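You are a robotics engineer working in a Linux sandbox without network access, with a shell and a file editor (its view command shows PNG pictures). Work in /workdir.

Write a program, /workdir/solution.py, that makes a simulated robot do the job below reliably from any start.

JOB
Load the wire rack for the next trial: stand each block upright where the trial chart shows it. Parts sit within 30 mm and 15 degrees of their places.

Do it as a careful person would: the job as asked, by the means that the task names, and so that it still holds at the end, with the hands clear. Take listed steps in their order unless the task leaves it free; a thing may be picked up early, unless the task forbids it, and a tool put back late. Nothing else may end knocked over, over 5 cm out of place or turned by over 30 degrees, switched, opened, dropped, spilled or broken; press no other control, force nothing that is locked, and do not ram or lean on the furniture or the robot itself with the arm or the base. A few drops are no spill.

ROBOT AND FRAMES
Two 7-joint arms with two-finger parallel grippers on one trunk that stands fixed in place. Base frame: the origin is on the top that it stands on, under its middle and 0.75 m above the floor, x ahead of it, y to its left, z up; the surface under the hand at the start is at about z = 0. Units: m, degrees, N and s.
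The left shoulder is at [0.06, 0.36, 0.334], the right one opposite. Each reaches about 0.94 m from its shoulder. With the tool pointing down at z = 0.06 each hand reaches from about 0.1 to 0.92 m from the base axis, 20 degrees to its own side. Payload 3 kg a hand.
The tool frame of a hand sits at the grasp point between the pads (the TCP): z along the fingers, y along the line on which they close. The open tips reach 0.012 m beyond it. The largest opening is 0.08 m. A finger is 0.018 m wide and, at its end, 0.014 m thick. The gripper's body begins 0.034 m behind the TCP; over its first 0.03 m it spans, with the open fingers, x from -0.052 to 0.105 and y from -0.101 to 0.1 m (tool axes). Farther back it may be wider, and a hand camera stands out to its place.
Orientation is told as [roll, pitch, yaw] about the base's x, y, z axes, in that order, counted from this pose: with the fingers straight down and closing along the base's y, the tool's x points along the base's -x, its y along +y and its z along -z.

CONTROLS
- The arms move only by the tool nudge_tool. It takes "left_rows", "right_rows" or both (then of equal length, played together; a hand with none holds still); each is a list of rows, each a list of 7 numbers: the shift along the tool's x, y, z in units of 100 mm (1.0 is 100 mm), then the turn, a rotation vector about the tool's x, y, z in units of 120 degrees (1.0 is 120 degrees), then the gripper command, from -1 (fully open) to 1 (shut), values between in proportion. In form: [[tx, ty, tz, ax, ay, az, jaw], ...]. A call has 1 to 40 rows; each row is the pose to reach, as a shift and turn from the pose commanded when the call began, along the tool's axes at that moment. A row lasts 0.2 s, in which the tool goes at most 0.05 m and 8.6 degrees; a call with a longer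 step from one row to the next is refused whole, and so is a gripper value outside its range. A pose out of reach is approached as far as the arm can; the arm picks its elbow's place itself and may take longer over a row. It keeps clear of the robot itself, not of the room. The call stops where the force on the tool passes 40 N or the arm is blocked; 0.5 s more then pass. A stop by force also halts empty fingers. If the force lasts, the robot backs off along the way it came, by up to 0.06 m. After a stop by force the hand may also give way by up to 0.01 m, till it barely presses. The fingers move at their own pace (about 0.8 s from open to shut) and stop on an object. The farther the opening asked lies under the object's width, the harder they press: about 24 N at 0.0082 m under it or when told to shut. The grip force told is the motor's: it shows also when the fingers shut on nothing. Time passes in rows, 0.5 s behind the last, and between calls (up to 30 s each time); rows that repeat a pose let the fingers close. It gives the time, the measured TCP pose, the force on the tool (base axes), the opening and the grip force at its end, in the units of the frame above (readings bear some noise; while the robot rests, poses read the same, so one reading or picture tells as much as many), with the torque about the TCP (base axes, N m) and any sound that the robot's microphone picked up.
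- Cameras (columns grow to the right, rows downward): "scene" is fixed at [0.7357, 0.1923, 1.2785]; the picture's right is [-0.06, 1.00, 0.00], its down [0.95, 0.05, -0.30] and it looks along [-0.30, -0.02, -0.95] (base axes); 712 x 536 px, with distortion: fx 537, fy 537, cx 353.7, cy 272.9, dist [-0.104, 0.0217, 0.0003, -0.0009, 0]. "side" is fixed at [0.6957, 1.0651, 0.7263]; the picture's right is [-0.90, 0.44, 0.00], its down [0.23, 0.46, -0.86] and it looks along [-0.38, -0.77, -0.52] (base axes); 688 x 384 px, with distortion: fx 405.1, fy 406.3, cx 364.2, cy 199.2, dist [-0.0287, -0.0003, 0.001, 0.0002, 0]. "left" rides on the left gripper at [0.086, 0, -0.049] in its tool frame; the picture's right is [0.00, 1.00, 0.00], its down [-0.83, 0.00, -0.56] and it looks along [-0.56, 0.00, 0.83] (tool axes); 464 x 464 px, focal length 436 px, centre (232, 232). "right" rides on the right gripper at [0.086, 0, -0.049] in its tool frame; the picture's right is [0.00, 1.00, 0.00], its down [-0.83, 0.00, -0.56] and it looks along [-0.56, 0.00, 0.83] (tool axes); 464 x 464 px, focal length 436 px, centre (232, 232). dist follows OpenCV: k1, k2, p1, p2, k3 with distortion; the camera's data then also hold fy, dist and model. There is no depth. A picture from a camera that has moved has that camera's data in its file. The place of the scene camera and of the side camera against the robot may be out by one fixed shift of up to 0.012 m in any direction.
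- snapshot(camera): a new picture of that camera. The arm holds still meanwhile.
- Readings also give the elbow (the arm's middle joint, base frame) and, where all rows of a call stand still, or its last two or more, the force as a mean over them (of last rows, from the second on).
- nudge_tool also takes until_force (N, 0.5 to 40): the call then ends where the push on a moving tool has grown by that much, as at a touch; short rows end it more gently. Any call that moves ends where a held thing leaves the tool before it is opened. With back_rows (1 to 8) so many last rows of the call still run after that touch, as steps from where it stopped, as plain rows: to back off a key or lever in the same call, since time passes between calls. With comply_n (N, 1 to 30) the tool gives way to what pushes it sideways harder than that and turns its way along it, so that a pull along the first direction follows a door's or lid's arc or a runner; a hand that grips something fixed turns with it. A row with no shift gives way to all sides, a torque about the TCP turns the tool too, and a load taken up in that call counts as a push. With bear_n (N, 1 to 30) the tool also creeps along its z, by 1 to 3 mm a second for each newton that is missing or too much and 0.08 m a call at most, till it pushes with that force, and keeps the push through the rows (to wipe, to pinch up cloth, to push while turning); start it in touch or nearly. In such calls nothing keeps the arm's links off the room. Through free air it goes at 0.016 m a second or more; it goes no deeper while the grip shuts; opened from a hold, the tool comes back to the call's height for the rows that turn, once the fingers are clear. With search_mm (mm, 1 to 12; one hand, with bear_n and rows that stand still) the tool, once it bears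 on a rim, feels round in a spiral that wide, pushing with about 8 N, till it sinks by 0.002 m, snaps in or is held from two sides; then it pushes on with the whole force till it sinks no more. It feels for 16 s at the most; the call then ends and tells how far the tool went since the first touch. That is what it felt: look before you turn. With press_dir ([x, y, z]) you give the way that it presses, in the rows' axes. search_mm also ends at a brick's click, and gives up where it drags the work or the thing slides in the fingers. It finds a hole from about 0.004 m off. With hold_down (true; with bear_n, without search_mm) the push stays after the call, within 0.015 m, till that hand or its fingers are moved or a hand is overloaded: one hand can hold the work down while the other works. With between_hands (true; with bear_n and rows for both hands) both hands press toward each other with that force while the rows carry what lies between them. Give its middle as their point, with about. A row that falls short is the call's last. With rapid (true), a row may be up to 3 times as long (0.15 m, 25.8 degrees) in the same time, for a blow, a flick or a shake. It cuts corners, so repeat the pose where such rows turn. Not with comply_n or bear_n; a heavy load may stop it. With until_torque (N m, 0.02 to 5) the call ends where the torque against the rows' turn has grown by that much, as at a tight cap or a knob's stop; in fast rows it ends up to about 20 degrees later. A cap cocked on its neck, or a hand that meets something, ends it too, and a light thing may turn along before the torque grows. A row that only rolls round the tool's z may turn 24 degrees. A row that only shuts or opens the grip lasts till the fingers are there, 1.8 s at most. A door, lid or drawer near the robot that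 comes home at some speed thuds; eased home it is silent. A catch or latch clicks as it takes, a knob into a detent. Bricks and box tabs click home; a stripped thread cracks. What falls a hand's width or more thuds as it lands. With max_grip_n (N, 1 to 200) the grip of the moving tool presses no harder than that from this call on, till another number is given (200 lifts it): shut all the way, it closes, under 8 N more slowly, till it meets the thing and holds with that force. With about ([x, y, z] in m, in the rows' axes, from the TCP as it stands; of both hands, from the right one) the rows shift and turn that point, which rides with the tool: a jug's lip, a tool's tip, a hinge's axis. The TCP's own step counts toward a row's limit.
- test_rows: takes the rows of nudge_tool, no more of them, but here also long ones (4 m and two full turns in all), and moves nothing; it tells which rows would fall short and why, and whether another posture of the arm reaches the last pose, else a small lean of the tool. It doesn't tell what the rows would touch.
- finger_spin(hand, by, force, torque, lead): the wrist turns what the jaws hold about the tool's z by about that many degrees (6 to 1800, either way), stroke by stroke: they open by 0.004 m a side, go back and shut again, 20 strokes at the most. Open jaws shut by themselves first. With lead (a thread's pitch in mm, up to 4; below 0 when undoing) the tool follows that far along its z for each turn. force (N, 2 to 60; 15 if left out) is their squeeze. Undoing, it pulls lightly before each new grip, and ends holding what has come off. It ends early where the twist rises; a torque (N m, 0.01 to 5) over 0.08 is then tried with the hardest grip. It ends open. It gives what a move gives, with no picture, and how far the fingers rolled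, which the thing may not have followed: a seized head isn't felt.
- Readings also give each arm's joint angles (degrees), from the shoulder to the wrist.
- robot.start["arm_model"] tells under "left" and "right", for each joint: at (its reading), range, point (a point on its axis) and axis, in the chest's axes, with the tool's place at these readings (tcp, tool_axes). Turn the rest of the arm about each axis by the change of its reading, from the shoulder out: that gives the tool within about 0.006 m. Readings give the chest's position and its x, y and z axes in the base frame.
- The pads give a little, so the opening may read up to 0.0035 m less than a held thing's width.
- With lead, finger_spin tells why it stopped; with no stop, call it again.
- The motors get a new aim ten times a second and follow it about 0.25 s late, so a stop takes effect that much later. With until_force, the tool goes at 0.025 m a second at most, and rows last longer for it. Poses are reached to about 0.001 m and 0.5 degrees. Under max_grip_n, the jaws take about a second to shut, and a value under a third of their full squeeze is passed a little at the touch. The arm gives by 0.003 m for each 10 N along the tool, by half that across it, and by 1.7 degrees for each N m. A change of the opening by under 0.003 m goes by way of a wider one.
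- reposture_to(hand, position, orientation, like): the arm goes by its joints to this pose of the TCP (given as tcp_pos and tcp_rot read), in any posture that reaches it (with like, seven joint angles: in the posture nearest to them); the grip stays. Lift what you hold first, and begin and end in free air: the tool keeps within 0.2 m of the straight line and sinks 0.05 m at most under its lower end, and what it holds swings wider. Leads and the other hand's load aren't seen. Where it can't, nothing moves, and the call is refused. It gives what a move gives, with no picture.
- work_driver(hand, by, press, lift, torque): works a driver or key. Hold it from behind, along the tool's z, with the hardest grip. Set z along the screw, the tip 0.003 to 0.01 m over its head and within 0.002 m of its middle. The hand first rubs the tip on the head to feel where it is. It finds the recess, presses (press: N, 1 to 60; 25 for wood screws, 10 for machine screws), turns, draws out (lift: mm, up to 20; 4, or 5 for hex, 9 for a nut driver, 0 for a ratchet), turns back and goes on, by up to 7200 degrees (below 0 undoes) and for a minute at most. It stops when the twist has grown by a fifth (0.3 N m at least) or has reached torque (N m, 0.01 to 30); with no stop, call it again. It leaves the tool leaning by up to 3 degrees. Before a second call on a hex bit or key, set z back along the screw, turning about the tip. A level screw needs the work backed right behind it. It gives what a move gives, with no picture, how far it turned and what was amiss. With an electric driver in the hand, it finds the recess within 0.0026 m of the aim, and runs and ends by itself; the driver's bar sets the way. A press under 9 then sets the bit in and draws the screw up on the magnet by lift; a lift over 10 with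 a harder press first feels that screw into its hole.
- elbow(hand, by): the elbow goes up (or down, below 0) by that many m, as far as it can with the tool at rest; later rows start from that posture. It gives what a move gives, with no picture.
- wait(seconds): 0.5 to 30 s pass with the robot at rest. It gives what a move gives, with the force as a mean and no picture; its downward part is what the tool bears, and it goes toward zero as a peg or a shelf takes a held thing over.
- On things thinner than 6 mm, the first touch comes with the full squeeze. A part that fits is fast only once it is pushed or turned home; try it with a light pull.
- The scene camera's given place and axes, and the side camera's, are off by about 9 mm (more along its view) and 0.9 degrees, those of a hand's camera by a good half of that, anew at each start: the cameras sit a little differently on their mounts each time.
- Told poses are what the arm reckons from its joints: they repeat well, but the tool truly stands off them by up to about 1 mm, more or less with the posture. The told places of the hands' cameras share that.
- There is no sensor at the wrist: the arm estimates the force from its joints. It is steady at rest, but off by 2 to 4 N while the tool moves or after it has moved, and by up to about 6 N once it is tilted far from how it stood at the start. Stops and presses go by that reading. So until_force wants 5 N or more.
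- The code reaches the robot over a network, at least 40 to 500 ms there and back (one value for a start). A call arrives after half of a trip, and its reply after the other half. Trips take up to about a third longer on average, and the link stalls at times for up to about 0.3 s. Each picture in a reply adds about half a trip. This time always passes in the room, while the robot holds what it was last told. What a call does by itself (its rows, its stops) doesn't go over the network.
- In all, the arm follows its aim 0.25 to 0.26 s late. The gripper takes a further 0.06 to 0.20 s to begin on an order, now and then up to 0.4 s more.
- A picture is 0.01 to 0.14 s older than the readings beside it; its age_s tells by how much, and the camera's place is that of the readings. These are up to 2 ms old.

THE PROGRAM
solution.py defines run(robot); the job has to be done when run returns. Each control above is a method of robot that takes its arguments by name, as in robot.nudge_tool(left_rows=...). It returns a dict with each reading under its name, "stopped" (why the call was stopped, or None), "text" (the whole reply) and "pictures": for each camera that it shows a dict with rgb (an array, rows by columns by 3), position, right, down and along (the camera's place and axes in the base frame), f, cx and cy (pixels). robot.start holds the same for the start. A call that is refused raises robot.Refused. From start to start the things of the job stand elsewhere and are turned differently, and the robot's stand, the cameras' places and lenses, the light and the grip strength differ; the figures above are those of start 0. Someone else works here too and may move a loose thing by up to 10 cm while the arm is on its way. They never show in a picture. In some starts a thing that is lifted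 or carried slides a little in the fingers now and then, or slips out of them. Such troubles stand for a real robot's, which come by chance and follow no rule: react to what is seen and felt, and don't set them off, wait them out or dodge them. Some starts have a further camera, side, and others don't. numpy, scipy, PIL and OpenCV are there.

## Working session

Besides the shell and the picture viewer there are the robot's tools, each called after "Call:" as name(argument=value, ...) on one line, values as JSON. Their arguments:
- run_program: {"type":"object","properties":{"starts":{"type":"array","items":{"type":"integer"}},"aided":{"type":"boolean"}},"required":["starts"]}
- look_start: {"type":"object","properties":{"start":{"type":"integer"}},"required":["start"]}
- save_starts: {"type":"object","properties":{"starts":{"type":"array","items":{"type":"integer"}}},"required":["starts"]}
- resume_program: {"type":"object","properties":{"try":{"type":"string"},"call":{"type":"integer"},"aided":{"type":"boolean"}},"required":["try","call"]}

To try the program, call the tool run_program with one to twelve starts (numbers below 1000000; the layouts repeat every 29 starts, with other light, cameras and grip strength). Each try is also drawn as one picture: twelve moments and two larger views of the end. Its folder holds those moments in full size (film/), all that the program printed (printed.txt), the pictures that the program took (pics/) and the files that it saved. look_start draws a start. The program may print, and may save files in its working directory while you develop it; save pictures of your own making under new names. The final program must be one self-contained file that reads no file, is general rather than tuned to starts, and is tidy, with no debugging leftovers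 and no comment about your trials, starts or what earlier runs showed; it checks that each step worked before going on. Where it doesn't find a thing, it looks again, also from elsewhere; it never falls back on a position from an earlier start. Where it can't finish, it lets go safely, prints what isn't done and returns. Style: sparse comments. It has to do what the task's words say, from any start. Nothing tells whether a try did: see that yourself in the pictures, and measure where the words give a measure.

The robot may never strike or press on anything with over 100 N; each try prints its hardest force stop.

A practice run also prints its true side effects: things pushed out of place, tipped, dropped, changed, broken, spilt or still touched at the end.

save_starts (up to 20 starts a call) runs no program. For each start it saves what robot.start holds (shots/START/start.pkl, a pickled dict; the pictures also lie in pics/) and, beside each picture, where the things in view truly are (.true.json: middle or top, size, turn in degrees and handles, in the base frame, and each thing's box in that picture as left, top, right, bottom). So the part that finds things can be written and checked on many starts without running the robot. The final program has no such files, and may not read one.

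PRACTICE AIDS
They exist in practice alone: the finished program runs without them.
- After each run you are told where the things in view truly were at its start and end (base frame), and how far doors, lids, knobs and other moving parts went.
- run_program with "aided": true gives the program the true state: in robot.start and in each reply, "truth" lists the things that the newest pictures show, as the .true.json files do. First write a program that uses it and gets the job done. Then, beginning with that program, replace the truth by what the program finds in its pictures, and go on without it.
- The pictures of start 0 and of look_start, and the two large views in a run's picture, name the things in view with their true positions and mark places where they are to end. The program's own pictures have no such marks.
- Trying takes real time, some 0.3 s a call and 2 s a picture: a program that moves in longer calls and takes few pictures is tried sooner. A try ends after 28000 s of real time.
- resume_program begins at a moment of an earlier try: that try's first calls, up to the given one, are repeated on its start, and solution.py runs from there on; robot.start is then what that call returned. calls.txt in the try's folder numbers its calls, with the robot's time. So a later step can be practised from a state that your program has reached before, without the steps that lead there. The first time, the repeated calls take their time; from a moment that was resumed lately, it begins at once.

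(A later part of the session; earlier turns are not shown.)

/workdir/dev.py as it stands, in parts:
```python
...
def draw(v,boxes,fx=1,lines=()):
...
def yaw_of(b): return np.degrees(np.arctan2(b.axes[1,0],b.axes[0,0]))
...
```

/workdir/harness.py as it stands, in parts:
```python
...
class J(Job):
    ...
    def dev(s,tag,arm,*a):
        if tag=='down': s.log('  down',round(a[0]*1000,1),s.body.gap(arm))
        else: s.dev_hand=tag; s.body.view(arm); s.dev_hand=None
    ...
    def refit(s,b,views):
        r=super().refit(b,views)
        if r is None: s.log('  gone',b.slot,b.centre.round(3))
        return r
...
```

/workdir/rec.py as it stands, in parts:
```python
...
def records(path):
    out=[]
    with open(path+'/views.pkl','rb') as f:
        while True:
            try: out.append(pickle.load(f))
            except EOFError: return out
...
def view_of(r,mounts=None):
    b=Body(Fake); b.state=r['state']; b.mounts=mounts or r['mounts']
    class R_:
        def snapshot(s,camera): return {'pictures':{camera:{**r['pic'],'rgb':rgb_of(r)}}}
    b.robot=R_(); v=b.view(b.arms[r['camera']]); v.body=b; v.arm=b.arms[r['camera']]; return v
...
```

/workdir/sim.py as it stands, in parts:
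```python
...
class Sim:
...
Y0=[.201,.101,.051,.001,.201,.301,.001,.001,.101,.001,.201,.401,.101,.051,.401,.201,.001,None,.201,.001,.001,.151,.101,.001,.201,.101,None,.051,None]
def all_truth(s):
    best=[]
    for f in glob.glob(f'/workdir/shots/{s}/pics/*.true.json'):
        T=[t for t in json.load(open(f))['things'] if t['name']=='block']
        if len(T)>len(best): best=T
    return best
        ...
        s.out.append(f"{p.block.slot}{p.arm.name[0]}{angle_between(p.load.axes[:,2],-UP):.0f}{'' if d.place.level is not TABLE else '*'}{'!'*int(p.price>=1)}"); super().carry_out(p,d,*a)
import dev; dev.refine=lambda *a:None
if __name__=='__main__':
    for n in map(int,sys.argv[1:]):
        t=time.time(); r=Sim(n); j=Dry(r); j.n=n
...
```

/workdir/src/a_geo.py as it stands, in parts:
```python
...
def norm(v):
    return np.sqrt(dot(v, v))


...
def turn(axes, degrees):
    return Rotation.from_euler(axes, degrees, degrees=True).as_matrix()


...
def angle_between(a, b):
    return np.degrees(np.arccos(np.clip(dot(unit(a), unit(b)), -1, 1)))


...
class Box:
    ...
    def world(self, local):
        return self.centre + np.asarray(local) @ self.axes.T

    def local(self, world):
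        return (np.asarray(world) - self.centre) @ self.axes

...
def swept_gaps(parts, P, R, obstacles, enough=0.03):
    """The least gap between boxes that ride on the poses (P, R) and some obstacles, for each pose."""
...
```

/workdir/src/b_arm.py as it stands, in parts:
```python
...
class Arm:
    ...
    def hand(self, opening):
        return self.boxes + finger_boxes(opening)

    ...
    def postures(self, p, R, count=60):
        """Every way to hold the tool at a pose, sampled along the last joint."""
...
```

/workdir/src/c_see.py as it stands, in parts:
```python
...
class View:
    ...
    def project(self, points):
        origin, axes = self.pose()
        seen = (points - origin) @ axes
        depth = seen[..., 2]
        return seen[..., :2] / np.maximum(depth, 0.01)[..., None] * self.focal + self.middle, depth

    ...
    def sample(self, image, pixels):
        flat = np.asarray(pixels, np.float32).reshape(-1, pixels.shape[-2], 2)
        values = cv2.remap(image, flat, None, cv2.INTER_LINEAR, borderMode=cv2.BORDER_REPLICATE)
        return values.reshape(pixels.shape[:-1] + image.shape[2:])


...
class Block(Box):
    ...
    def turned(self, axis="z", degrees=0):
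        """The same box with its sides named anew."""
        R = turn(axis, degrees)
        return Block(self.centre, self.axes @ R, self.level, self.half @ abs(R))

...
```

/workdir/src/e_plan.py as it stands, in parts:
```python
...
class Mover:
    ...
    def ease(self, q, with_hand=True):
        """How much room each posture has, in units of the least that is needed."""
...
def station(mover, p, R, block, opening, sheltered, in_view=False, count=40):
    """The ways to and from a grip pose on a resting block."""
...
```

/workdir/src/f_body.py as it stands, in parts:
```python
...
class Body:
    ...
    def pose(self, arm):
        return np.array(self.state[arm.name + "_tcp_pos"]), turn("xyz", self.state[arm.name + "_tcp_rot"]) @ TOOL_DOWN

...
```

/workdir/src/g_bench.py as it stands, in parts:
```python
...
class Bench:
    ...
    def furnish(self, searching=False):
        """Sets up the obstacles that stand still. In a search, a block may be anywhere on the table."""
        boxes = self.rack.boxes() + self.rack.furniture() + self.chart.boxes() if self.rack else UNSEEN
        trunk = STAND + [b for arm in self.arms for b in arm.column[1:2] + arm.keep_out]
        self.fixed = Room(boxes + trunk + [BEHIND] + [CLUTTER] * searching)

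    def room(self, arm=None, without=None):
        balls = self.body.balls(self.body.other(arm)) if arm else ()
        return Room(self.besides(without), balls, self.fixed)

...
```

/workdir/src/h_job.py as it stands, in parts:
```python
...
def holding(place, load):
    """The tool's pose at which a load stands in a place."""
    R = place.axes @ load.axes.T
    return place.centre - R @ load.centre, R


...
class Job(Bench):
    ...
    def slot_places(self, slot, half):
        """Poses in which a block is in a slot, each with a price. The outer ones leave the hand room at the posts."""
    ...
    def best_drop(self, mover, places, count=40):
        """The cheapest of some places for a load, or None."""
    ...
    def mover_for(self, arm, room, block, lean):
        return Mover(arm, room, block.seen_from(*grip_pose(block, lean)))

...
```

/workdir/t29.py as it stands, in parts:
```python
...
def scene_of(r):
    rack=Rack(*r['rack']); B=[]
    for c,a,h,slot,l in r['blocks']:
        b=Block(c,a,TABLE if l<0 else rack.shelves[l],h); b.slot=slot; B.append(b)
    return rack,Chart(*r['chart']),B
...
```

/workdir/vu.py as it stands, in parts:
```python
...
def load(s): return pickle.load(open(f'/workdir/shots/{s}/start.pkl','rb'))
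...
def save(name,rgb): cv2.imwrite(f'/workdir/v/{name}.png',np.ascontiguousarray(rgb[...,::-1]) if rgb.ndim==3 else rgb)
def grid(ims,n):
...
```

View /workdir/start0/pics/000_side.png

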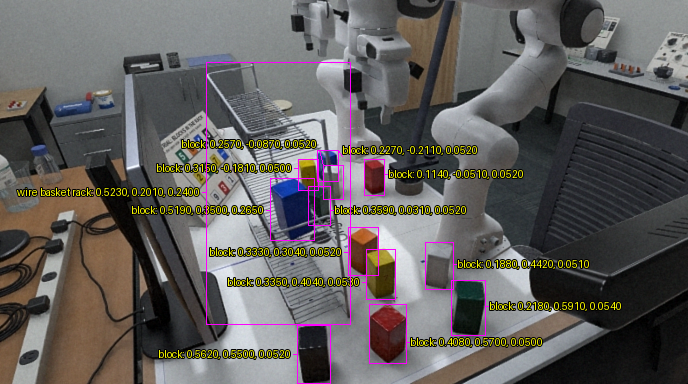

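```bash
cd /workdir && for d in runs/01[0-3]*; do echo $d $(grep -c '== ' $d/log.txt 2>/dev/null) $(grep -c 'nudge_tool.*left the tool' $d/log.txt 2>/dev/null); done; grep -h '^[0-9]* t[0-9]' runs/013_start61/log.txt | cut -c1-150; grep -h '^[0-9]* t[0-9]' runs/013_start59/log.txt | cut -c1-150 | tail -22
```

```text
runs/010_start13
runs/011_start0
runs/012_start0
runs/013_start13 22 0
runs/013_start44 24 7
runs/013_start59 13 0
runs/013_start61 23 1
106 t245 == 7l lean 61 price 1.5 from [0.52  0.15  0.265] cpu 51
116 t275 == 7r lean 61 price 1 from [0.503 0.145 0.265] cpu 54
123 t289 == 7r lean 61 price 3 from [0.508 0.148 0.264] cpu 58
127 t296 == 7r lean 61 price 1.5 from [0.519 0.149 0.266] cpu 61
131 t303 == 7r lean 61 price 1.5 from [0.518 0.148 0.266] cpu 63
145 t337   down -2.4 0.0588
148 t344 == 0r lean 25 price 0 from [ 0.325 -0.055  0.05 ] cpu 67
166 t385   down 4.1 0.0546
170 t398 == 1r lean 25 price 0 from [0.312 0.413 0.052] cpu 78
189 t450   down 3.5 0.0546
193 t462 == 3l lean 25 price 0 from [0.57  0.36  0.051] cpu 81
211 t502   down 3.8 0.0546
215 t517 == 4r lean 57 price 0 from [ 0.288 -0.399  0.049] cpu 86
233 t562   down 0.7 0.0575
237 t575 == 5l lean 61 price 0 from [0.196 0.419 0.053] cpu 90
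258 t623   down 1.5 0.0575
261 t630 == 8l lean 61 price 0 from [ 0.266 -0.287  0.051] cpu 96
270 t662 == 8r lean 53 price 0 from [ 0.269 -0.287  0.051] cpu 101
287 t708   down -0.6 0.0546
290 t715 == 11r lean 57 price 0 from [ 0.18  -0.15   0.051] cpu 108
308 t767   down -0.3 0.0506
311 t772 == 11r lean 61 price 0 from [ 0.518 -0.147  0.059] cpu 111
327 t807   down 1.1 0.0506
336 t836 == 9l lean 53 price 0 from [0.437 0.34  0.05 ] cpu 117
352 t874   down 0.1 0.0554
356 t891 == 2r lean 57 staging price 0 from [ 0.152 -0.263  0.051] cpu 123
372 t926   down 0.4 0.0546
376 t940 == 2l lean 0 price 0 from [ 0.331 -0.352  0.051] cpu 128
392 t979   down 3.9 0.0546
396 t994 == 6r lean 0 staging price 0 from [0.214 0.246 0.051] cpu 132
413 t1031   down -0.0 0.0517
417 t1045 == 6l lean 57 price 0 from [0.387 0.311 0.051] cpu 135
428 t1069   !! The block for place 3 of the middle shelf: it has left the hand
429 t1071 review [array([0.421 , 0.3512, 0.05  ])]
448 t1112  reviewed 12 [2, 6, 10] [0.523 0.001 0.625]
448 t1112 == 2l lean 0 price 0.5 from [ 0.504 -0.055  0.469] cpu 149
453 t1126   gone 2 [ 0.504 -0.055  0.469]
454 t1127   !! The block for place 3 of the top shelf: it is not where it was
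455 t1128 review [array([ 0.504 , -0.0554,  0.05  ])]
471 t1161  reviewed 12 [6, 7, 10] [0.523 0.001 0.875]
471 t1161 == 10l lean 0 staging price 0 from [0.36  0.207 0.05 ] cpu 163
488 t1199   down 0.8 0.0536
492 t1213 == 10r lean 57 price 0 from [ 0.281 -0.038  0.051] cpu 169
503 t1244   !! The block for place 3 of the bottom shelf: stopped in row 9 (right hand): the force on the tool changed by as much as was asked; the co
504 t1246 review [array([0.2756, 0.0489, 0.05  ])]
519 t1273   gone 10 [ 0.271 -0.052  0.051]
570 t1416  reviewed 12 [6, 7, 10] [ 0.523 -0.002  1.375]
570 t1416 == 10r lean 53 price 0 from [0.208 0.003 0.05 ] cpu 235
588 t1472   down -0.5 0.0536
591 t1479 review
599 t1497  reviewed 12 [6, 7] [ 0.523 -0.001  1.   ]
599 t1497 review
607 t1514  reviewed 12 [6, 7] [ 0.523 -0.     0.75 ]
607 t1514 review
615 t1530  reviewed 12 [6, 7] [ 0.523 -0.     0.625]
615 t1530 review
623 t1546  reviewed 12 [6, 7] [ 0.523 -0.001  0.75 ]
334 t822   down 0.7 0.0587
341 t850 == 9l lean 57 price 0 from [0.42  0.437 0.049] cpu 126
362 t907   down -0.6 0.0558
365 t913 == 4l lean 25 staging price 0 from [ 0.152 -0.254  0.049] cpu 130
381 t951   down 1.2 0.0578
384 t957 == 8l lean 0 staging price 0 from [ 0.14  -0.037  0.051] cpu 133
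401 t992   down 1.7 0.0548
404 t998 review
414 t1016  reviewed 12 [4, 7, 8] [0.522 0.102 0.375]
415 t1025 == 8r lean 57 price 0 from [0.158 0.008 0.051] cpu 142
434 t1073   down 0.7 0.0548
437 t1080 review
447 t1103  reviewed 12 [4, 7] [0.522 0.102 0.5  ]
447 t1103 review
455 t1118  reviewed 12 [2, 4, 7] [0.522 0.102 0.375]
455 t1118 == 2l lean 0 price 0.5 from [0.508 0.045 0.468] cpu 158
458 t1129   gone 2 [0.508 0.045 0.468]
459 t1131   !! The block for place 3 of the top shelf: it is not where it was
460 t1132 review [array([0.5076, 0.0455, 0.05  ])]
474 t1159  reviewed 12 [4, 7] [0.522 0.102 0.625]
474 t1159 review
482 t1174  reviewed 12 [3, 4, 7] [0.522 0.101 0.75 ]
```

```bash
cd /workdir && cat > t40.py <<'E'
from t29 import *
from sim import all_truth,Y0
for s in range(29):
    T=all_truth(s); t=[t for t in T if t['centre'][2]>0.1]
    print(s,Y0[s],[(x['centre'],x['yaw']) for x in t])
for s in (13,44,59,61):
    R=records(f'runs/013_start{s}'); r=next(r for r in R if r['tag']=='take'); rack,chart,B=scene_of(r)
    b=next(b for b in B if b.slot==7); print(s,rack.place,b.centre,b.level.local(b.centre),round(yaw_of(b),1),b.half*2)
    print('   ',{b.slot:(b.half*2000).round().tolist() for b in B})
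print([t for t in json.load(open(glob.glob('shots/0/pics/*side.true.json')[0]))['things'] if t['name']!='block'])
E
python t40.py
```

```text
0 0.201 [([0.519, 0.35, 0.265], 8.0)]
1 0.101 [([0.519, 0.25, 0.265], 8.0)]
2 0.051 [([0.519, 0.2, 0.265], 8.0)]
3 0.001 [([0.516, 0.149, 0.265], 10.0)]
4 0.201 [([0.519, 0.35, 0.265], 8.0)]
5 0.301 [([0.519, 0.45, 0.265], 8.0)]
6 0.001 [([0.519, 0.15, 0.265], 8.0)]
7 0.001 [([0.519, 0.15, 0.265], 8.0)]
8 0.101 [([0.519, 0.25, 0.265], 8.0)]
9 0.001 [([0.519, 0.15, 0.265], 8.0)]
10 0.201 [([0.519, 0.35, 0.265], 8.0)]
11 0.401 [([0.519, 0.55, 0.265], 8.0)]
12 0.101 [([0.519, 0.25, 0.265], 8.0)]
13 0.051 [([0.469, 0.028, 0.268], -37.0)]
14 0.401 [([0.519, 0.55, 0.265], 8.0)]
15 0.201 [([0.519, 0.35, 0.265], 8.0)]
16 0.001 [([0.519, 0.15, 0.265], 8.0)]
17 None [([0.519, 0.55, 0.265], 8.0)]
18 0.201 [([0.519, 0.35, 0.265], 8.0)]
19 0.001 [([0.519, 0.15, 0.265], 8.0)]
20 0.001 [([0.519, 0.15, 0.265], 8.0)]
21 0.151 [([0.519, 0.3, 0.265], 8.0)]
22 0.101 [([0.519, 0.25, 0.265], 8.0)]
23 0.001 [([0.519, 0.15, 0.265], 8.0)]
24 0.201 [([0.503, 0.314, 0.266], -121.0)]
25 0.101 [([0.519, 0.25, 0.265], 8.0)]
26 None [([0.519, 0.15, 0.265], 8.0)]
27 0.051 [([0.519, 0.2, 0.265], 8.0)]
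28 None [([0.519, 0.25, 0.265], 8.0)]
13 [0.5244 0.051  0.625 ] [0.4701 0.0273 0.2682] [-0.0564 -0.0231  0.0534] 52.4 [0.0568 0.0548 0.1064]
    {11: [57.0, 50.0, 103.0], 0: [53.0, 52.0, 102.0], 2: [53.0, 54.0, 102.0], 4: [55.0, 54.0, 99.0], 9: [54.0, 52.0, 98.0], 5: [57.0, 54.0, 103.0], 10: [53.0, 53.0, 102.0], 1: [53.0, 53.0, 101.0], 3: [52.0, 53.0, 101.0], 8: [54.0, 55.0, 103.0], 6: [53.0, 50.0, 103.0], 7: [57.0, 55.0, 106.0]}
44 [0.5244 0.201  0.625 ] [0.5211 0.35   0.2638] [-0.0033  0.149   0.0526] 8.4 [0.0566 0.0576 0.1051]
    {2: [53.0, 53.0, 102.0], 0: [53.0, 53.0, 102.0], 5: [57.0, 55.0, 105.0], 3: [53.0, 53.0, 101.0], 4: [54.0, 55.0, 100.0], 1: [53.0, 53.0, 101.0], 9: [52.0, 53.0, 100.0], 6: [53.0, 51.0, 102.0], 11: [57.0, 50.0, 103.0], 8: [53.0, 54.0, 103.0], 10: [53.0, 53.0, 100.0], 7: [57.0, 58.0, 105.0]}
59 [0.5224 0.101  0.75  ] [0.5199 0.2507 0.2651] [-0.0023  0.1497  0.054 ] 7.5 [0.0555 0.0582 0.1078]
    {2: [53.0, 52.0, 101.0], 3: [55.0, 54.0, 101.0], 0: [53.0, 53.0, 101.0], 1: [54.0, 54.0, 101.0], 9: [55.0, 54.0, 99.0], 6: [53.0, 50.0, 101.0], 4: [53.0, 54.0, 97.0], 11: [56.0, 52.0, 104.0], 8: [54.0, 54.0, 101.0], 10: [53.0, 53.0, 100.0], 7: [56.0, 58.0, 108.0], 5: [56.0, 56.0, 105.0]}
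61 [0.5234 0.0005 0.75  ] [0.5197 0.1498 0.2646] [-0.0034  0.1494  0.0535] 8.2 [0.0558 0.0571 0.1067]
    {6: [50.0, 53.0, 103.0], 1: [54.0, 54.0, 103.0], 3: [54.0, 53.0, 103.0], 11: [56.0, 50.0, 102.0], 5: [56.0, 57.0, 105.0], 0: [53.0, 54.0, 101.0], 8: [54.0, 54.0, 102.0], 9: [54.0, 52.0, 100.0], 2: [53.0, 53.0, 101.0], 4: [55.0, 53.0, 99.0], 10: [54.0, 53.0, 100.0], 7: [56.0, 57.0, 107.0]}
[{'name': 'wire basket rack', 'centre': [0.523, 0.201, 0.24], 'size': [0.13, 0.507, 0.488], 'yaw': 1.0, 'tilt': 4, 'foot_top_z': [-0.007, 0.488], 'box': [206, 62, 350, 324]}]
```

```bash
cd /workdir && cat > t41.py <<'E'
from t29 import *
R=records('runs/013_start13'); r=[r for r in R if r['tag']=='read_chart'][0]; v=view_of(r); rack,chart,B=scene_of(R[-1])
x,y=np.meshgrid(np.arange(-0.24,0.19,0.0004),np.arange(0.18,-0.14,-0.0004))
px,_=v.project(chart.world(np.dstack([x,y,0*x]))); save('a',v.sample(v.rgb,px).astype(np.uint8))
E
python t41.py; cat start0/pics/000_scene.json | head -c 1500; ls start0 start0/pics
```

```text
{"position": [0.7357, 0.1923, 1.2785], "right": [-0.0574, 0.9983, 0.0], "down": [0.9516, 0.0547, -0.3023], "along": [-0.3018, -0.0174, -0.9532], "f": 537.0, "cx": 353.7, "cy": 272.9, "fy": 537.0, "dist": [-0.104, 0.0217, 0.0003, -0.0009, 0], "model": "radial", "age_s": 0.096}start0:
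pics

start0/pics:
000_left.json
000_left.png
000_right.json
000_right.png
000_scene.json
000_scene.png
000_side.json
000_side.png
```

View /workdir/v/a.png

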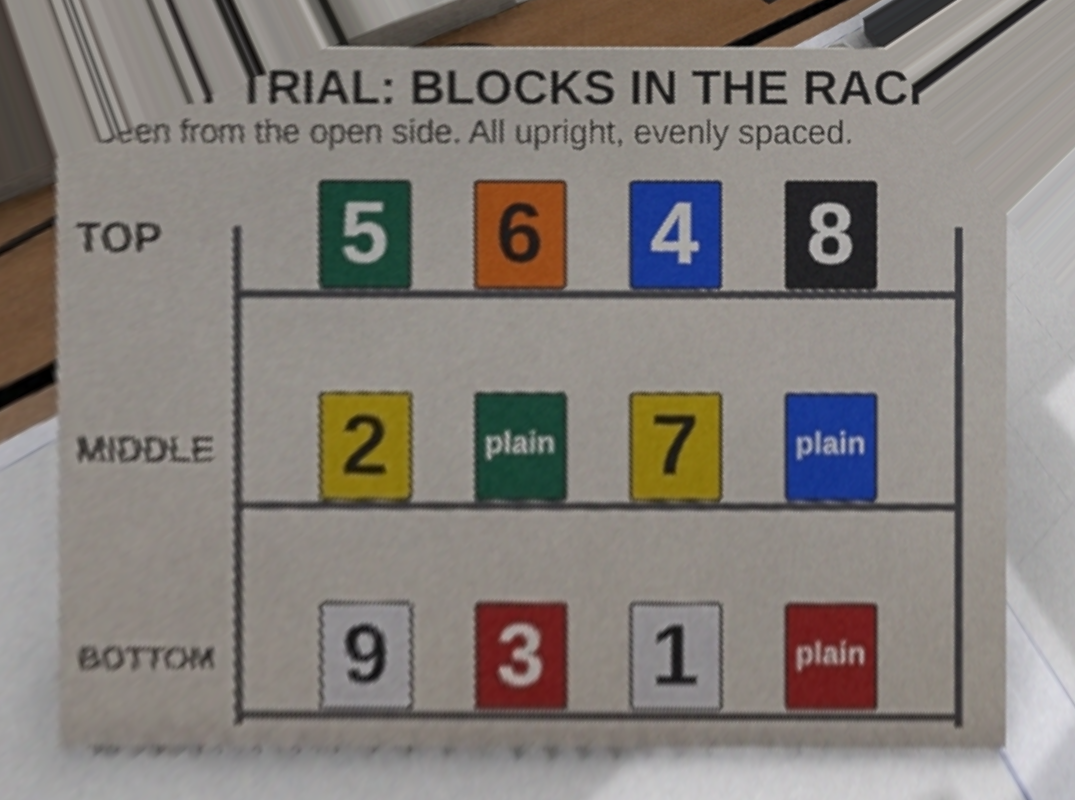

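View /workdir/start0/pics/000_scene.png

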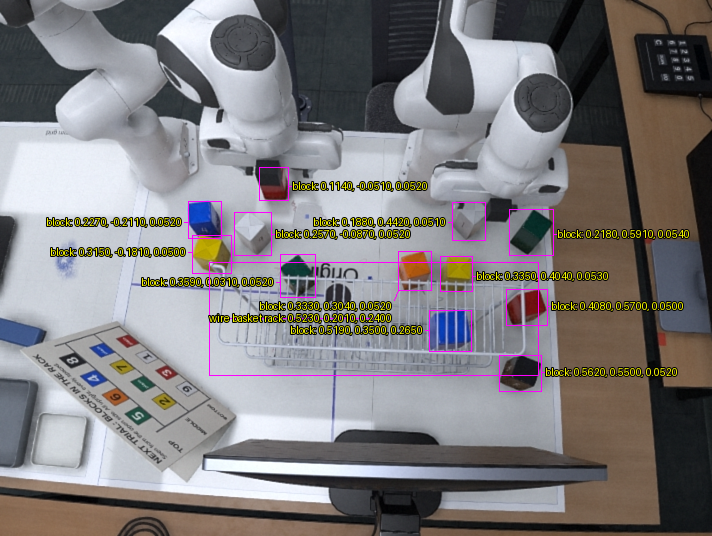

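```bash
cd /workdir && cat > t42.py <<'E'
from t29 import *
from sim import Sim
def job_of(r,s):
    j=Job(Sim(s%29)); j.rack,j.chart,j.blocks=scene_of(r); j.furnish(); return j
if __name__=='__main__':
  for s in (44,59,61):
    R=records(f'runs/013_start{s}'); r=next(r for r in R if r['tag']=='take'); j=job_of(r,s)
    b=next(b for b in j.blocks if b.slot==7); room=j.room(without=b)
    face=min(range(4),key=lambda k:-b.turned('z',90*k).axes[0,0])
    for arm in j.arms:
      for lean in (53,61,70):
        mover=j.mover_for(arm,room,b,lean); out=[]
        for opening,aside,twist in ((.076,0,0),(.074,-.005,0),(.074,0,10),(.078,-.004,10),(.08,-.004,15),(.08,0,20),(.08,-.007,5)):
            held=b.turned('z',90*face); held=Box(held.world((0,aside,0)),held.axes@turn('z',twist)); p,Rr=holding(held,mover.load)
            g=swept_gaps(arm.hand(opening),p[None],Rr[None],room.boxes)[0]; g2=swept_gaps(arm.hand(opening),p[None],Rr[None],[b])[0]
            e=mover.ease(arm.postures(p,Rr),False); st=station(mover,p,Rr,b,opening,True,True); st2=station(mover,p,Rr,b,opening,True,False)
            out.append(f"{g*1000:4.1f}/{g2*1000:4.1f} e{e.max() if len(e) else 0:3.1f} {len(st.q) if st else 0:3d} {len(st2.q) if st2 else 0:3d}")
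        d=j.best_drop(mover,j.slot_places(7,b.half))
        print(s,arm.name[0],lean,' | '.join(out),d and round(d.cost,1))
E
OMP_NUM_THREADS=1 python t42.py
```

```text
44 l 53  2.2/ 9.1 e1.5   0   0 |  7.2/ 3.2 e1.4   0   0 |  8.1/ 3.7 e1.1   0   0 | 12.0/ 1.8 e1.1   0   0 | 16.3/ 1.0 e0.8   0   0 | 16.3/ 2.6 e0.5   0   0 | 12.2/ 1.9 e1.3   0   0 None
44 l 61  2.2/ 9.2 e3.1   0   0 |  7.2/ 3.2 e3.1   0   0 | 10.0/ 3.7 e2.8   0   0 | 14.0/ 1.8 e2.7   0   0 | 19.5/ 1.0 e2.4   0   0 | 19.9/ 3.2 e2.2   0   0 | 12.2/ 1.9 e2.9   0   0 1.7
44 l 70  2.2/ 8.1 e2.9   0   0 |  4.5/ 3.2 e2.9   0   0 |  8.6/ 3.7 e3.1   0   0 |  8.0/ 1.8 e3.2   0   0 |  4.6/ 1.0 e4.0   0   0 |  1.1/ 0.4 e3.7   0   0 |  9.5/ 1.9 e2.5   0   0 2.6
44 r 53  2.2/ 9.1 e1.5   0   0 |  7.2/ 3.2 e1.4   0   0 |  5.1/ 3.7 e1.1   0   0 |  4.7/ 1.8 e1.1   0   0 | -1.1/ 1.0 e0.8   0   0 | -1.1/ 2.6 e0.5   0   0 | 10.6/ 1.9 e1.3   0   0 None
44 r 61  2.2/ 9.2 e3.1   0   0 |  7.2/ 3.2 e3.1   0   0 | 10.0/ 3.7 e2.8   0   0 | 14.0/ 1.8 e2.7   0   0 | 18.2/ 1.0 e2.4   0   0 | 13.6/ 3.2 e2.2   0   0 | 12.2/ 1.9 e2.9   0   0 1.6
44 r 70  2.2/ 8.1 e4.6   0   0 |  4.5/ 3.2 e4.6   0   0 |  8.6/ 3.7 e4.6   0   0 |  8.0/ 1.8 e4.6   0   0 |  4.6/ 1.0 e4.4   0   0 |  1.1/ 0.4 e4.1   0   0 |  9.5/ 1.9 e4.6   0   0 3.2
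59 l 53  0.9/ 8.9 e1.3   0   0 |  5.9/ 2.9 e1.2   0   0 |  6.7/ 3.5 e0.9   0   0 | 10.6/ 1.6 e0.9   0   0 | 13.6/ 0.8 e0.6   0   0 | 13.6/ 2.9 e0.4   0   0 | 11.2/ 1.6 e1.1   0   0 None
59 l 61  0.9/ 8.9 e2.9   0   0 |  5.9/ 2.9 e2.9   0   0 |  8.3/ 3.5 e2.6   0   0 | 12.3/ 1.6 e2.5   0   0 | 17.7/ 0.8 e2.3   0   0 | 19.8/ 3.2 e2.0   0   0 | 11.2/ 1.6 e2.7   0   0 None
59 l 70  0.9/ 8.6 e3.4   0   0 |  5.9/ 2.9 e3.5   0   0 |  9.1/ 3.5 e4.4   0   0 |  8.7/ 1.6 e4.4   0   0 |  5.3/ 0.8 e2.8   0   0 |  1.8/ 0.8 e2.6   0   0 |  8.0/ 1.6 e4.4   0   0 None
59 r 53  0.9/ 8.9 e1.3   0   0 |  5.9/ 2.9 e1.2   0   0 |  3.6/ 3.5 e0.9   0   0 |  3.3/ 1.6 e0.9   0   0 | -3.2/ 0.8 e0.6   0   0 | -3.7/ 2.9 e0.4   0   0 |  9.1/ 1.6 e1.1   0   0 None
59 r 61  0.9/ 8.9 e2.9   0   0 |  5.9/ 2.9 e2.9   0   0 |  8.3/ 3.5 e2.6   0   0 | 12.3/ 1.6 e2.5   0   0 | 16.7/ 0.8 e2.3   0   0 | 11.0/ 3.2 e2.0   0   0 | 11.2/ 1.6 e2.7   0   0 None
59 r 70  0.9/ 8.6 e2.8   0   0 |  5.9/ 2.9 e2.8   0   0 |  9.1/ 3.5 e2.8   0   0 |  8.7/ 1.6 e2.8   0   0 |  5.3/ 0.8 e2.8   0   0 |  1.8/ 0.8 e3.6   0   0 |  8.0/ 1.6 e2.8   0   0 None
61 l 53  1.6/ 9.4 e1.4   0   0 |  6.6/ 3.4 e1.3   0   0 |  7.5/ 4.0 e1.1   0   0 | 11.4/ 2.1 e1.0   0   0 | 14.7/ 1.3 e0.8   0   0 | 14.7/ 3.0 e0.5   0   0 | 11.7/ 2.2 e1.2   0   0 None
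61 l 61  1.6/ 9.4 e3.0   0   0 |  6.6/ 3.4 e3.0   0   0 |  9.4/ 4.0 e2.7 115 106 | 13.3/ 2.1 e2.6   0   0 | 18.8/ 1.3 e2.4   0   0 | 21.0/ 3.6 e2.1   0   0 | 11.7/ 2.2 e2.8   0   0 1.6
61 l 70  1.6/ 8.5 e3.7   0   0 |  6.2/ 3.4 e3.7   0   0 |  9.4/ 4.0 e2.5   8   4 |  8.9/ 2.1 e2.4   0   0 |  5.4/ 1.3 e1.9   0   0 |  1.9/ 0.9 e1.9   0   0 |  9.7/ 2.2 e2.0   0   0 2.4
61 r 53  1.6/ 9.4 e1.4   0   0 |  6.6/ 3.4 e1.3   0   0 |  4.3/ 4.0 e1.1   0   0 |  4.0/ 2.1 e1.0   0   0 | -2.6/ 1.3 e0.8   0   0 | -2.6/ 3.0 e0.5   0   0 |  9.8/ 2.2 e1.2   0   0 None
61 r 61  1.6/ 9.4 e3.0   0   0 |  6.6/ 3.4 e3.0   0   0 |  9.4/ 4.0 e2.7 182 203 | 13.3/ 2.1 e2.6   0   0 | 17.4/ 1.3 e2.4   0   0 | 12.1/ 3.6 e2.1   0   0 | 11.7/ 2.2 e2.8   0   0 1.8
61 r 70  1.6/ 8.5 e1.6   0   0 |  6.2/ 3.4 e1.8   0   0 |  9.4/ 4.0 e2.8  82  83 |  8.9/ 2.1 e2.8   0   0 |  5.4/ 1.3 e2.7   0   0 |  1.9/ 0.9 e1.7   0   0 |  9.7/ 2.2 e2.4   0   0 1.9
```

```bash
cd /workdir && grep -h '^[0-9]* t[0-9]' runs/013_start13/log.txt | grep -v down | cut -c1-150; grep -h '^[0-9]* t[0-9]' runs/013_start59/log.txt | grep -v down | cut -c1-150 | head -14; cat runs/013_start61/printed.txt | tail -30 | cut -c1-250
```

```text
92 t200 == 7l lean 57 price 0 from [0.47  0.027 0.268] cpu 58
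101 t225 == 7l lean 57 price 0 from [0.471 0.019 0.268] cpu 60
106 t232 == 0l lean 25 price 0 from [0.207 0.114 0.051] cpu 64
126 t281 == 1r lean 25 price 0 from [0.198 0.271 0.05 ] cpu 70
150 t331 == 2l lean 0 price 0 from [ 0.209 -0.209  0.051] cpu 75
172 t375 == 4l lean 57 price 0 from [ 0.254 -0.353  0.049] cpu 80
192 t421 == 3l lean 25 staging price 0 from [0.561 0.386 0.051] cpu 84
212 t464 == 3r lean 25 price 0 from [0.366 0.391 0.051] cpu 88
231 t505 == 10r lean 0 staging price 0 from [0.339 0.073 0.051] cpu 94
251 t556 == 10l lean 61 price 0 from [0.184 0.203 0.05 ] cpu 104
270 t599   !! The block for place 3 of the bottom shelf: no way found
284 t629 review [array([0.3267, 0.053 , 0.05  ])]
299 t651  reviewed 12 [5, 6, 7, 8, 9, 10, 11] [0.524 0.051 0.75 ]
299 t651 == 7l lean 61 price 0 from [0.472 0.028 0.269] cpu 117
319 t693 == 5l lean 57 price 0 from [0.24  0.454 0.052] cpu 120
340 t753 == 10r lean 57 price 0 from [ 0.396 -0.485  0.051] cpu 133
374 t848 == 6r lean 0 staging price 0.5 from [0.373 0.174 0.052] cpu 166
398 t900 == 6r lean 57 price 0 from [ 0.38  -0.448  0.051] cpu 170
425 t962 == 8l lean 0 staging price 0 from [ 0.363 -0.062  0.052] cpu 185
444 t1003 == 8l lean 57 price 0 from [ 0.207 -0.07   0.051] cpu 188
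449 t1013   gone 8 [ 0.206 -0.072  0.051]
450 t1016   !! The block for place 1 of the bottom shelf: it is not where it was
451 t1017 review [array([ 0.2064, -0.0723,  0.05  ])]
515 t1148  reviewed 12 [8, 9, 11] [ 0.522  0.053 -0.125]
515 t1148 == 11r lean 57 price 0 from [ 0.346 -0.18   0.052] cpu 233
553 t1232 == 9l lean 0 staging price 0 from [0.362 0.265 0.049] cpu 249
577 t1278 == 9l lean 57 price 0 from [ 0.315 -0.106  0.05 ] cpu 254
597 t1325 == 8l lean 0 staging price 0 from [ 0.208 -0.07   0.051] cpu 258
620 t1375 == 8l lean 61 price 0 from [0.258 0.02  0.051] cpu 266
643 t1425 review
654 t1448  reviewed 12 [] [0.524 0.052 0.375]
95 t242   gone None [0.182 0.432 0.053]
99 t248 review
153 t378  reviewed 12 [0, 1, 2, 3, 4, 5, 6, 7, 8, 9, 10, 11] [0.522 0.101 0.75 ]
153 t378 == 0l lean 0 price 0 from [ 0.188 -0.169  0.05 ] cpu 83
176 t426 == 3l lean 0 price 0 from [0.518 0.46  0.051] cpu 87
197 t480 == 1r lean 25 price 0 from [0.383 0.251 0.051] cpu 90
218 t533 == 2l lean 0 price 0 from [ 0.253 -0.339  0.051] cpu 93
240 t581 == 5l lean 57 price 0 from [0.233 0.374 0.053] cpu 96
265 t639 == 10l lean 53 price 0 from [0.291 0.104 0.05 ] cpu 109
294 t722 == 6r lean 57 price 0 from [0.134 0.177 0.051] cpu 113
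313 t770 == 11r lean 61 price 0 from [ 0.35  -0.003  0.052] cpu 118
341 t850 == 9l lean 57 price 0 from [0.42  0.437 0.049] cpu 126
365 t913 == 4l lean 25 staging price 0 from [ 0.152 -0.254  0.049] cpu 130
384 t957 == 8l lean 0 staging price 0 from [ 0.14  -0.037  0.051] cpu 133
undone [6, 7] moves 23 mishaps 3 cpu 269
```

```bash
cd /workdir && cat > t43.py <<'E'
from t29 import *
from sim import Sim
def job_of(r,s):
    j=Job(Sim(s%29)); j.rack,j.chart,j.blocks=scene_of(r); return j
def tr(r): return [t for t in r['truth'] if t['name']=='block']
def cases(runs):
  for run in runs:
    R=records(run); s=int(run.split('start')[1])
    for r in R:
        if r['tag'] not in('take','deliver') or r['hand']: continue
        v=view_of(r); j=job_of(r,s); p,Rr=v.body.pose(v.arm)
        T=tr(r)
        if not T: continue
        b=min(j.blocks,key=lambda b:angle_between(b.centre-v.origin,v.told_axes[:,2])+100*norm(b.centre-p))
        C=np.array([t['centre'] for t in T]); t=T[norm(C-b.centre).argmin()]
        yield s,r,v,j,b,t
if __name__=='__main__':
  ims=[]; E=[]
  for s,r,v,j,b,t in cases(sorted(glob.glob('runs/013*'))):
        n=j.refit(b,[v]); e0=norm(b.centre-t['centre']); e1=norm(n.centre-t['centre']) if n else -1
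        E.append((e0,e1))
        if e0<0.03 and (not n or e1>0.004):
            print(s,r['n'],r['tag'],b.slot,b.centre.round(3),f'{e0*1000:.1f} -> {e1*1000:.1f}', n and ((n.centre-t['centre'])*1000).round(0))
            ims.append(cv2.putText(cv2.resize(draw(v,[n or b]),(280,280),interpolation=cv2.INTER_AREA)[::-1,::-1].copy(),f"{s} {r['n']} {e0*1000:.0f}>{e1*1000:.0f}",(3,15),0,0.5,(0,255,0),1))
  E=np.array(E); print(len(E),np.percentile(E*1000,[50,75,90,95],axis=0).round(1)); save('a',grid(ims[:30],6))
E
OMP_NUM_THREADS=1 python t43.py
```

```text
Traceback (most recent call last):
  File "/workdir/t43.py", line 20, in <module>
    n=j.refit(b,[v]); e0=norm(b.centre-t['centre']); e1=norm(n.centre-t['centre']) if n else -1
  File "/workdir/src/g_bench.py", line 181, in refit
    (found, shown), *others = [np.ravel(refine(views, [b], screens)) for b in near + far]
    ^^^^^^^^^^^^^^
ValueError: not enough values to unpack (expected 2, got 1)
```

View /workdir/v/a.png

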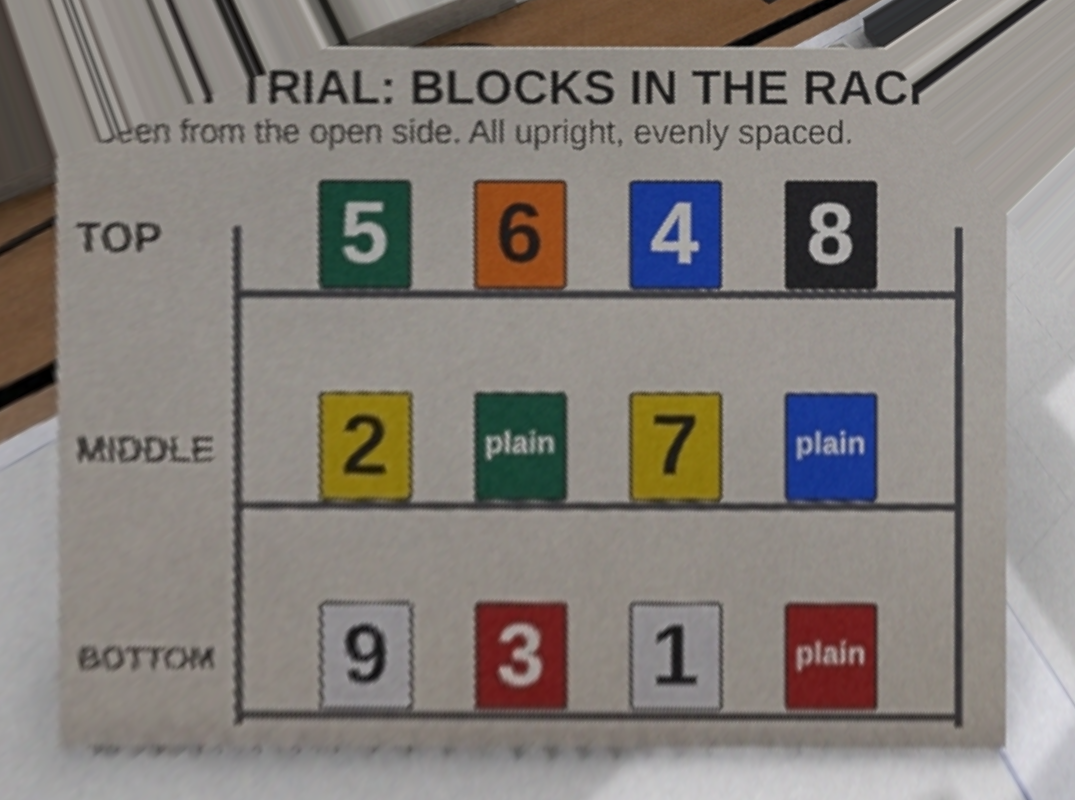

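```bash
cd /workdir && python - <<'E'
s=open('sim.py').read()
s=s.replace("import dev; dev.refine=lambda *a:None\nif __name__=='__main__':\n","if __name__=='__main__':\n    import dev; dev.refine=lambda *a,**k:None\n")
open('sim.py','w').write(s)
E
OMP_NUM_THREADS=1 python t43.py
```

```text
13 98 take 7 [0.47  0.027 0.268] 1.3 -> 4.9 [ 3. -4.  1.]
13 100 take 7 [0.472 0.024 0.269] 5.0 -> 9.0 [ 1. -9. -0.]
13 103 take 7 [0.471 0.019 0.268] 8.9 -> 4.8 [ 4. -2.  1.]
13 125 deliver 0 [0.535 0.201 0.465] 4.9 -> 6.7 [ 5. -2. -4.]
13 149 deliver 1 [0.536 0.101 0.464] 6.5 -> 5.2 [ 4.  1. -3.]
13 172 deliver 2 [0.537 0.001 0.465] 5.1 -> 5.4 [ 4. -0. -3.]
13 231 deliver 2 [0.539 0.002 0.466] 5.4 -> 6.0 [ 4.  2. -4.]
13 257 take 10 [0.186 0.204 0.05 ] 2.3 -> 4.6 [1. 5. 0.]
13 319 deliver 7 [ 0.525 -0.091  0.266] 1.3 -> 8.1 [ 8. -1. -2.]
13 411 take 6 [ 0.382 -0.445  0.051] 3.6 -> 4.8 [ 1.  5. -1.]
13 424 deliver 7 [ 0.534 -0.091  0.263] 8.1 -> 20.2 [20.  1. -2.]
13 449 take 8 [ 0.206 -0.072  0.051] 3.4 -> -1000.0 None
13 547 deliver 10 [0.51  0.004 0.057] 1.7 -> 8.6 [ 8.  2. -0.]
44 123 deliver 2 [0.537 0.151 0.465] 4.5 -> 5.7 [ 4.  1. -4.]
44 128 take 5 [0.154 0.448 0.053] 1.4 -> 5.9 [-4. -5. -1.]
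44 143 deliver 5 [0.522 0.248 0.264] 5.6 -> 5.6 [ 4. -3. -1.]
44 228 take 2 [0.512 0.146 0.468] 25.0 -> -1000.0 None
44 354 deliver 3 [0.538 0.05  0.465] 4.4 -> 4.8 [ 2.  1. -4.]
44 404 deliver 5 [0.519 0.247 0.265] 2.5 -> 8.8 [-9. -2. -1.]
44 452 deliver 0 [0.535 0.35  0.465] 4.9 -> 5.7 [ 4. -1. -4.]
44 535 take 6 [0.423 0.552 0.05 ] 3.2 -> 5.2 [ 4. -3. -1.]
44 641 take 2 [0.508 0.147 0.466] 29.5 -> -1000.0 None
44 729 take 11 [0.292 0.075 0.027] 3.9 -> 5.5 [ 0.  5. -2.]
44 774 take 2 [0.512 0.146 0.468] 25.9 -> 13.7 [-13.  -5.  -3.]
44 776 take 2 [0.525 0.145 0.466] 13.6 -> 4.9 [ 3. -0. -4.]
44 789 deliver 2 [0.537 0.15  0.466] 5.2 -> 5.3 [ 4. -1. -3.]
59 176 deliver 0 [0.533 0.251 0.464] 5.0 -> 4.4 [ 2.  1. -4.]
59 196 deliver 3 [ 0.537 -0.049  0.464] 4.7 -> 4.7 [ 3.  0. -4.]
59 217 deliver 1 [0.534 0.151 0.464] 4.7 -> 5.4 [ 4.  2. -4.]
59 240 deliver 2 [0.535 0.051 0.464] 4.8 -> 4.6 [ 2.  0. -4.]
59 298 take 6 [0.134 0.177 0.051] 3.1 -> 4.8 [-4.  2. -2.]
59 300 take 6 [0.132 0.178 0.051] 4.8 -> 5.5 [-5.  0. -2.]
59 313 deliver 5 [0.526 0.146 0.264] 3.9 -> 7.1 [ 5.  5. -0.]
59 320 take 11 [ 0.35  -0.003  0.052] 1.1 -> 4.6 [-1. -4. -1.]
59 365 deliver 9 [0.499 0.148 0.057] 1.9 -> 8.9 [-8.  3.  2.]
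59 419 take 8 [0.158 0.008 0.051] 1.7 -> 4.3 [-4.  2. -1.]
59 421 take 8 [0.155 0.009 0.051] 4.3 -> 4.8 [-5.  1.  0.]
59 458 take 2 [0.508 0.045 0.468] 27.9 -> -1000.0 None
61 112 take 7 [0.52  0.15  0.265] 0.8 -> 7.3 [-7. -1.  2.]
61 114 take 7 [0.512 0.149 0.267] 7.4 -> 17.2 [-16.  -5.   0.]
61 122 take 7 [0.503 0.145 0.265] 16.6 -> 10.8 [-11.  -2.  -1.]
61 133 take 7 [0.518 0.148 0.266] 2.8 -> 4.9 [-3. -4.  1.]
61 135 take 7 [0.516 0.146 0.266] 4.9 -> 15.7 [-14.  -6.  -0.]
61 148 deliver 7 [ 0.524 -0.141  0.266] 18.6 -> 18.6 [-18.   4.   2.]
61 169 deliver 0 [0.534 0.151 0.464] 5.2 -> 4.8 [-0.  3. -4.]
61 192 deliver 1 [0.535 0.051 0.465] 3.8 -> 5.9 [ 4. -1. -4.]
61 214 deliver 3 [ 0.538 -0.149  0.465] 4.8 -> 6.6 [ 6.  1. -3.]
61 221 take 4 [ 0.287 -0.399  0.049] 1.8 -> 5.0 [ 4. -3.  1.]
61 236 deliver 4 [0.52  0.141 0.26 ] 5.1 -> 9.9 [-8. -5.  2.]
61 261 deliver 4 [0.517 0.136 0.263] 9.9 -> 7.3 [-6.  2.  2.]
61 267 take 8 [ 0.265 -0.288  0.051] 3.7 -> 5.7 [ 5. -3. -1.]
61 311 deliver 11 [ 0.51  -0.141  0.058] 7.0 -> 16.3 [15. -7. -0.]
61 315 take 11 [ 0.518 -0.147  0.059] 16.3 -> 27.0 [26. -7. -2.]
61 317 take 11 [ 0.529 -0.147  0.057] 27.2 -> 11.5 [11. -5.  0.]
61 330 deliver 11 [ 0.51  -0.141  0.059] 10.0 -> 6.0 [-5. -4.  1.]
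61 395 deliver 2 [ 0.536 -0.049  0.464] 5.3 -> 6.2 [ 5. -1. -4.]
61 420 take 6 [0.387 0.311 0.051] 3.1 -> 4.1 [ 1. -3. -2.]
61 499 take 10 [ 0.281 -0.038  0.051] 3.4 -> 4.1 [ 1. -4. -1.]
61 578 take 10 [0.208 0.001 0.05 ] 3.8 -> 5.3 [ 1. -5. -1.]
217 [[ 2.2  2.4]
 [ 3.6  4.1]
 [ 5.3  6.1]
 [11.6  9.2]]
```

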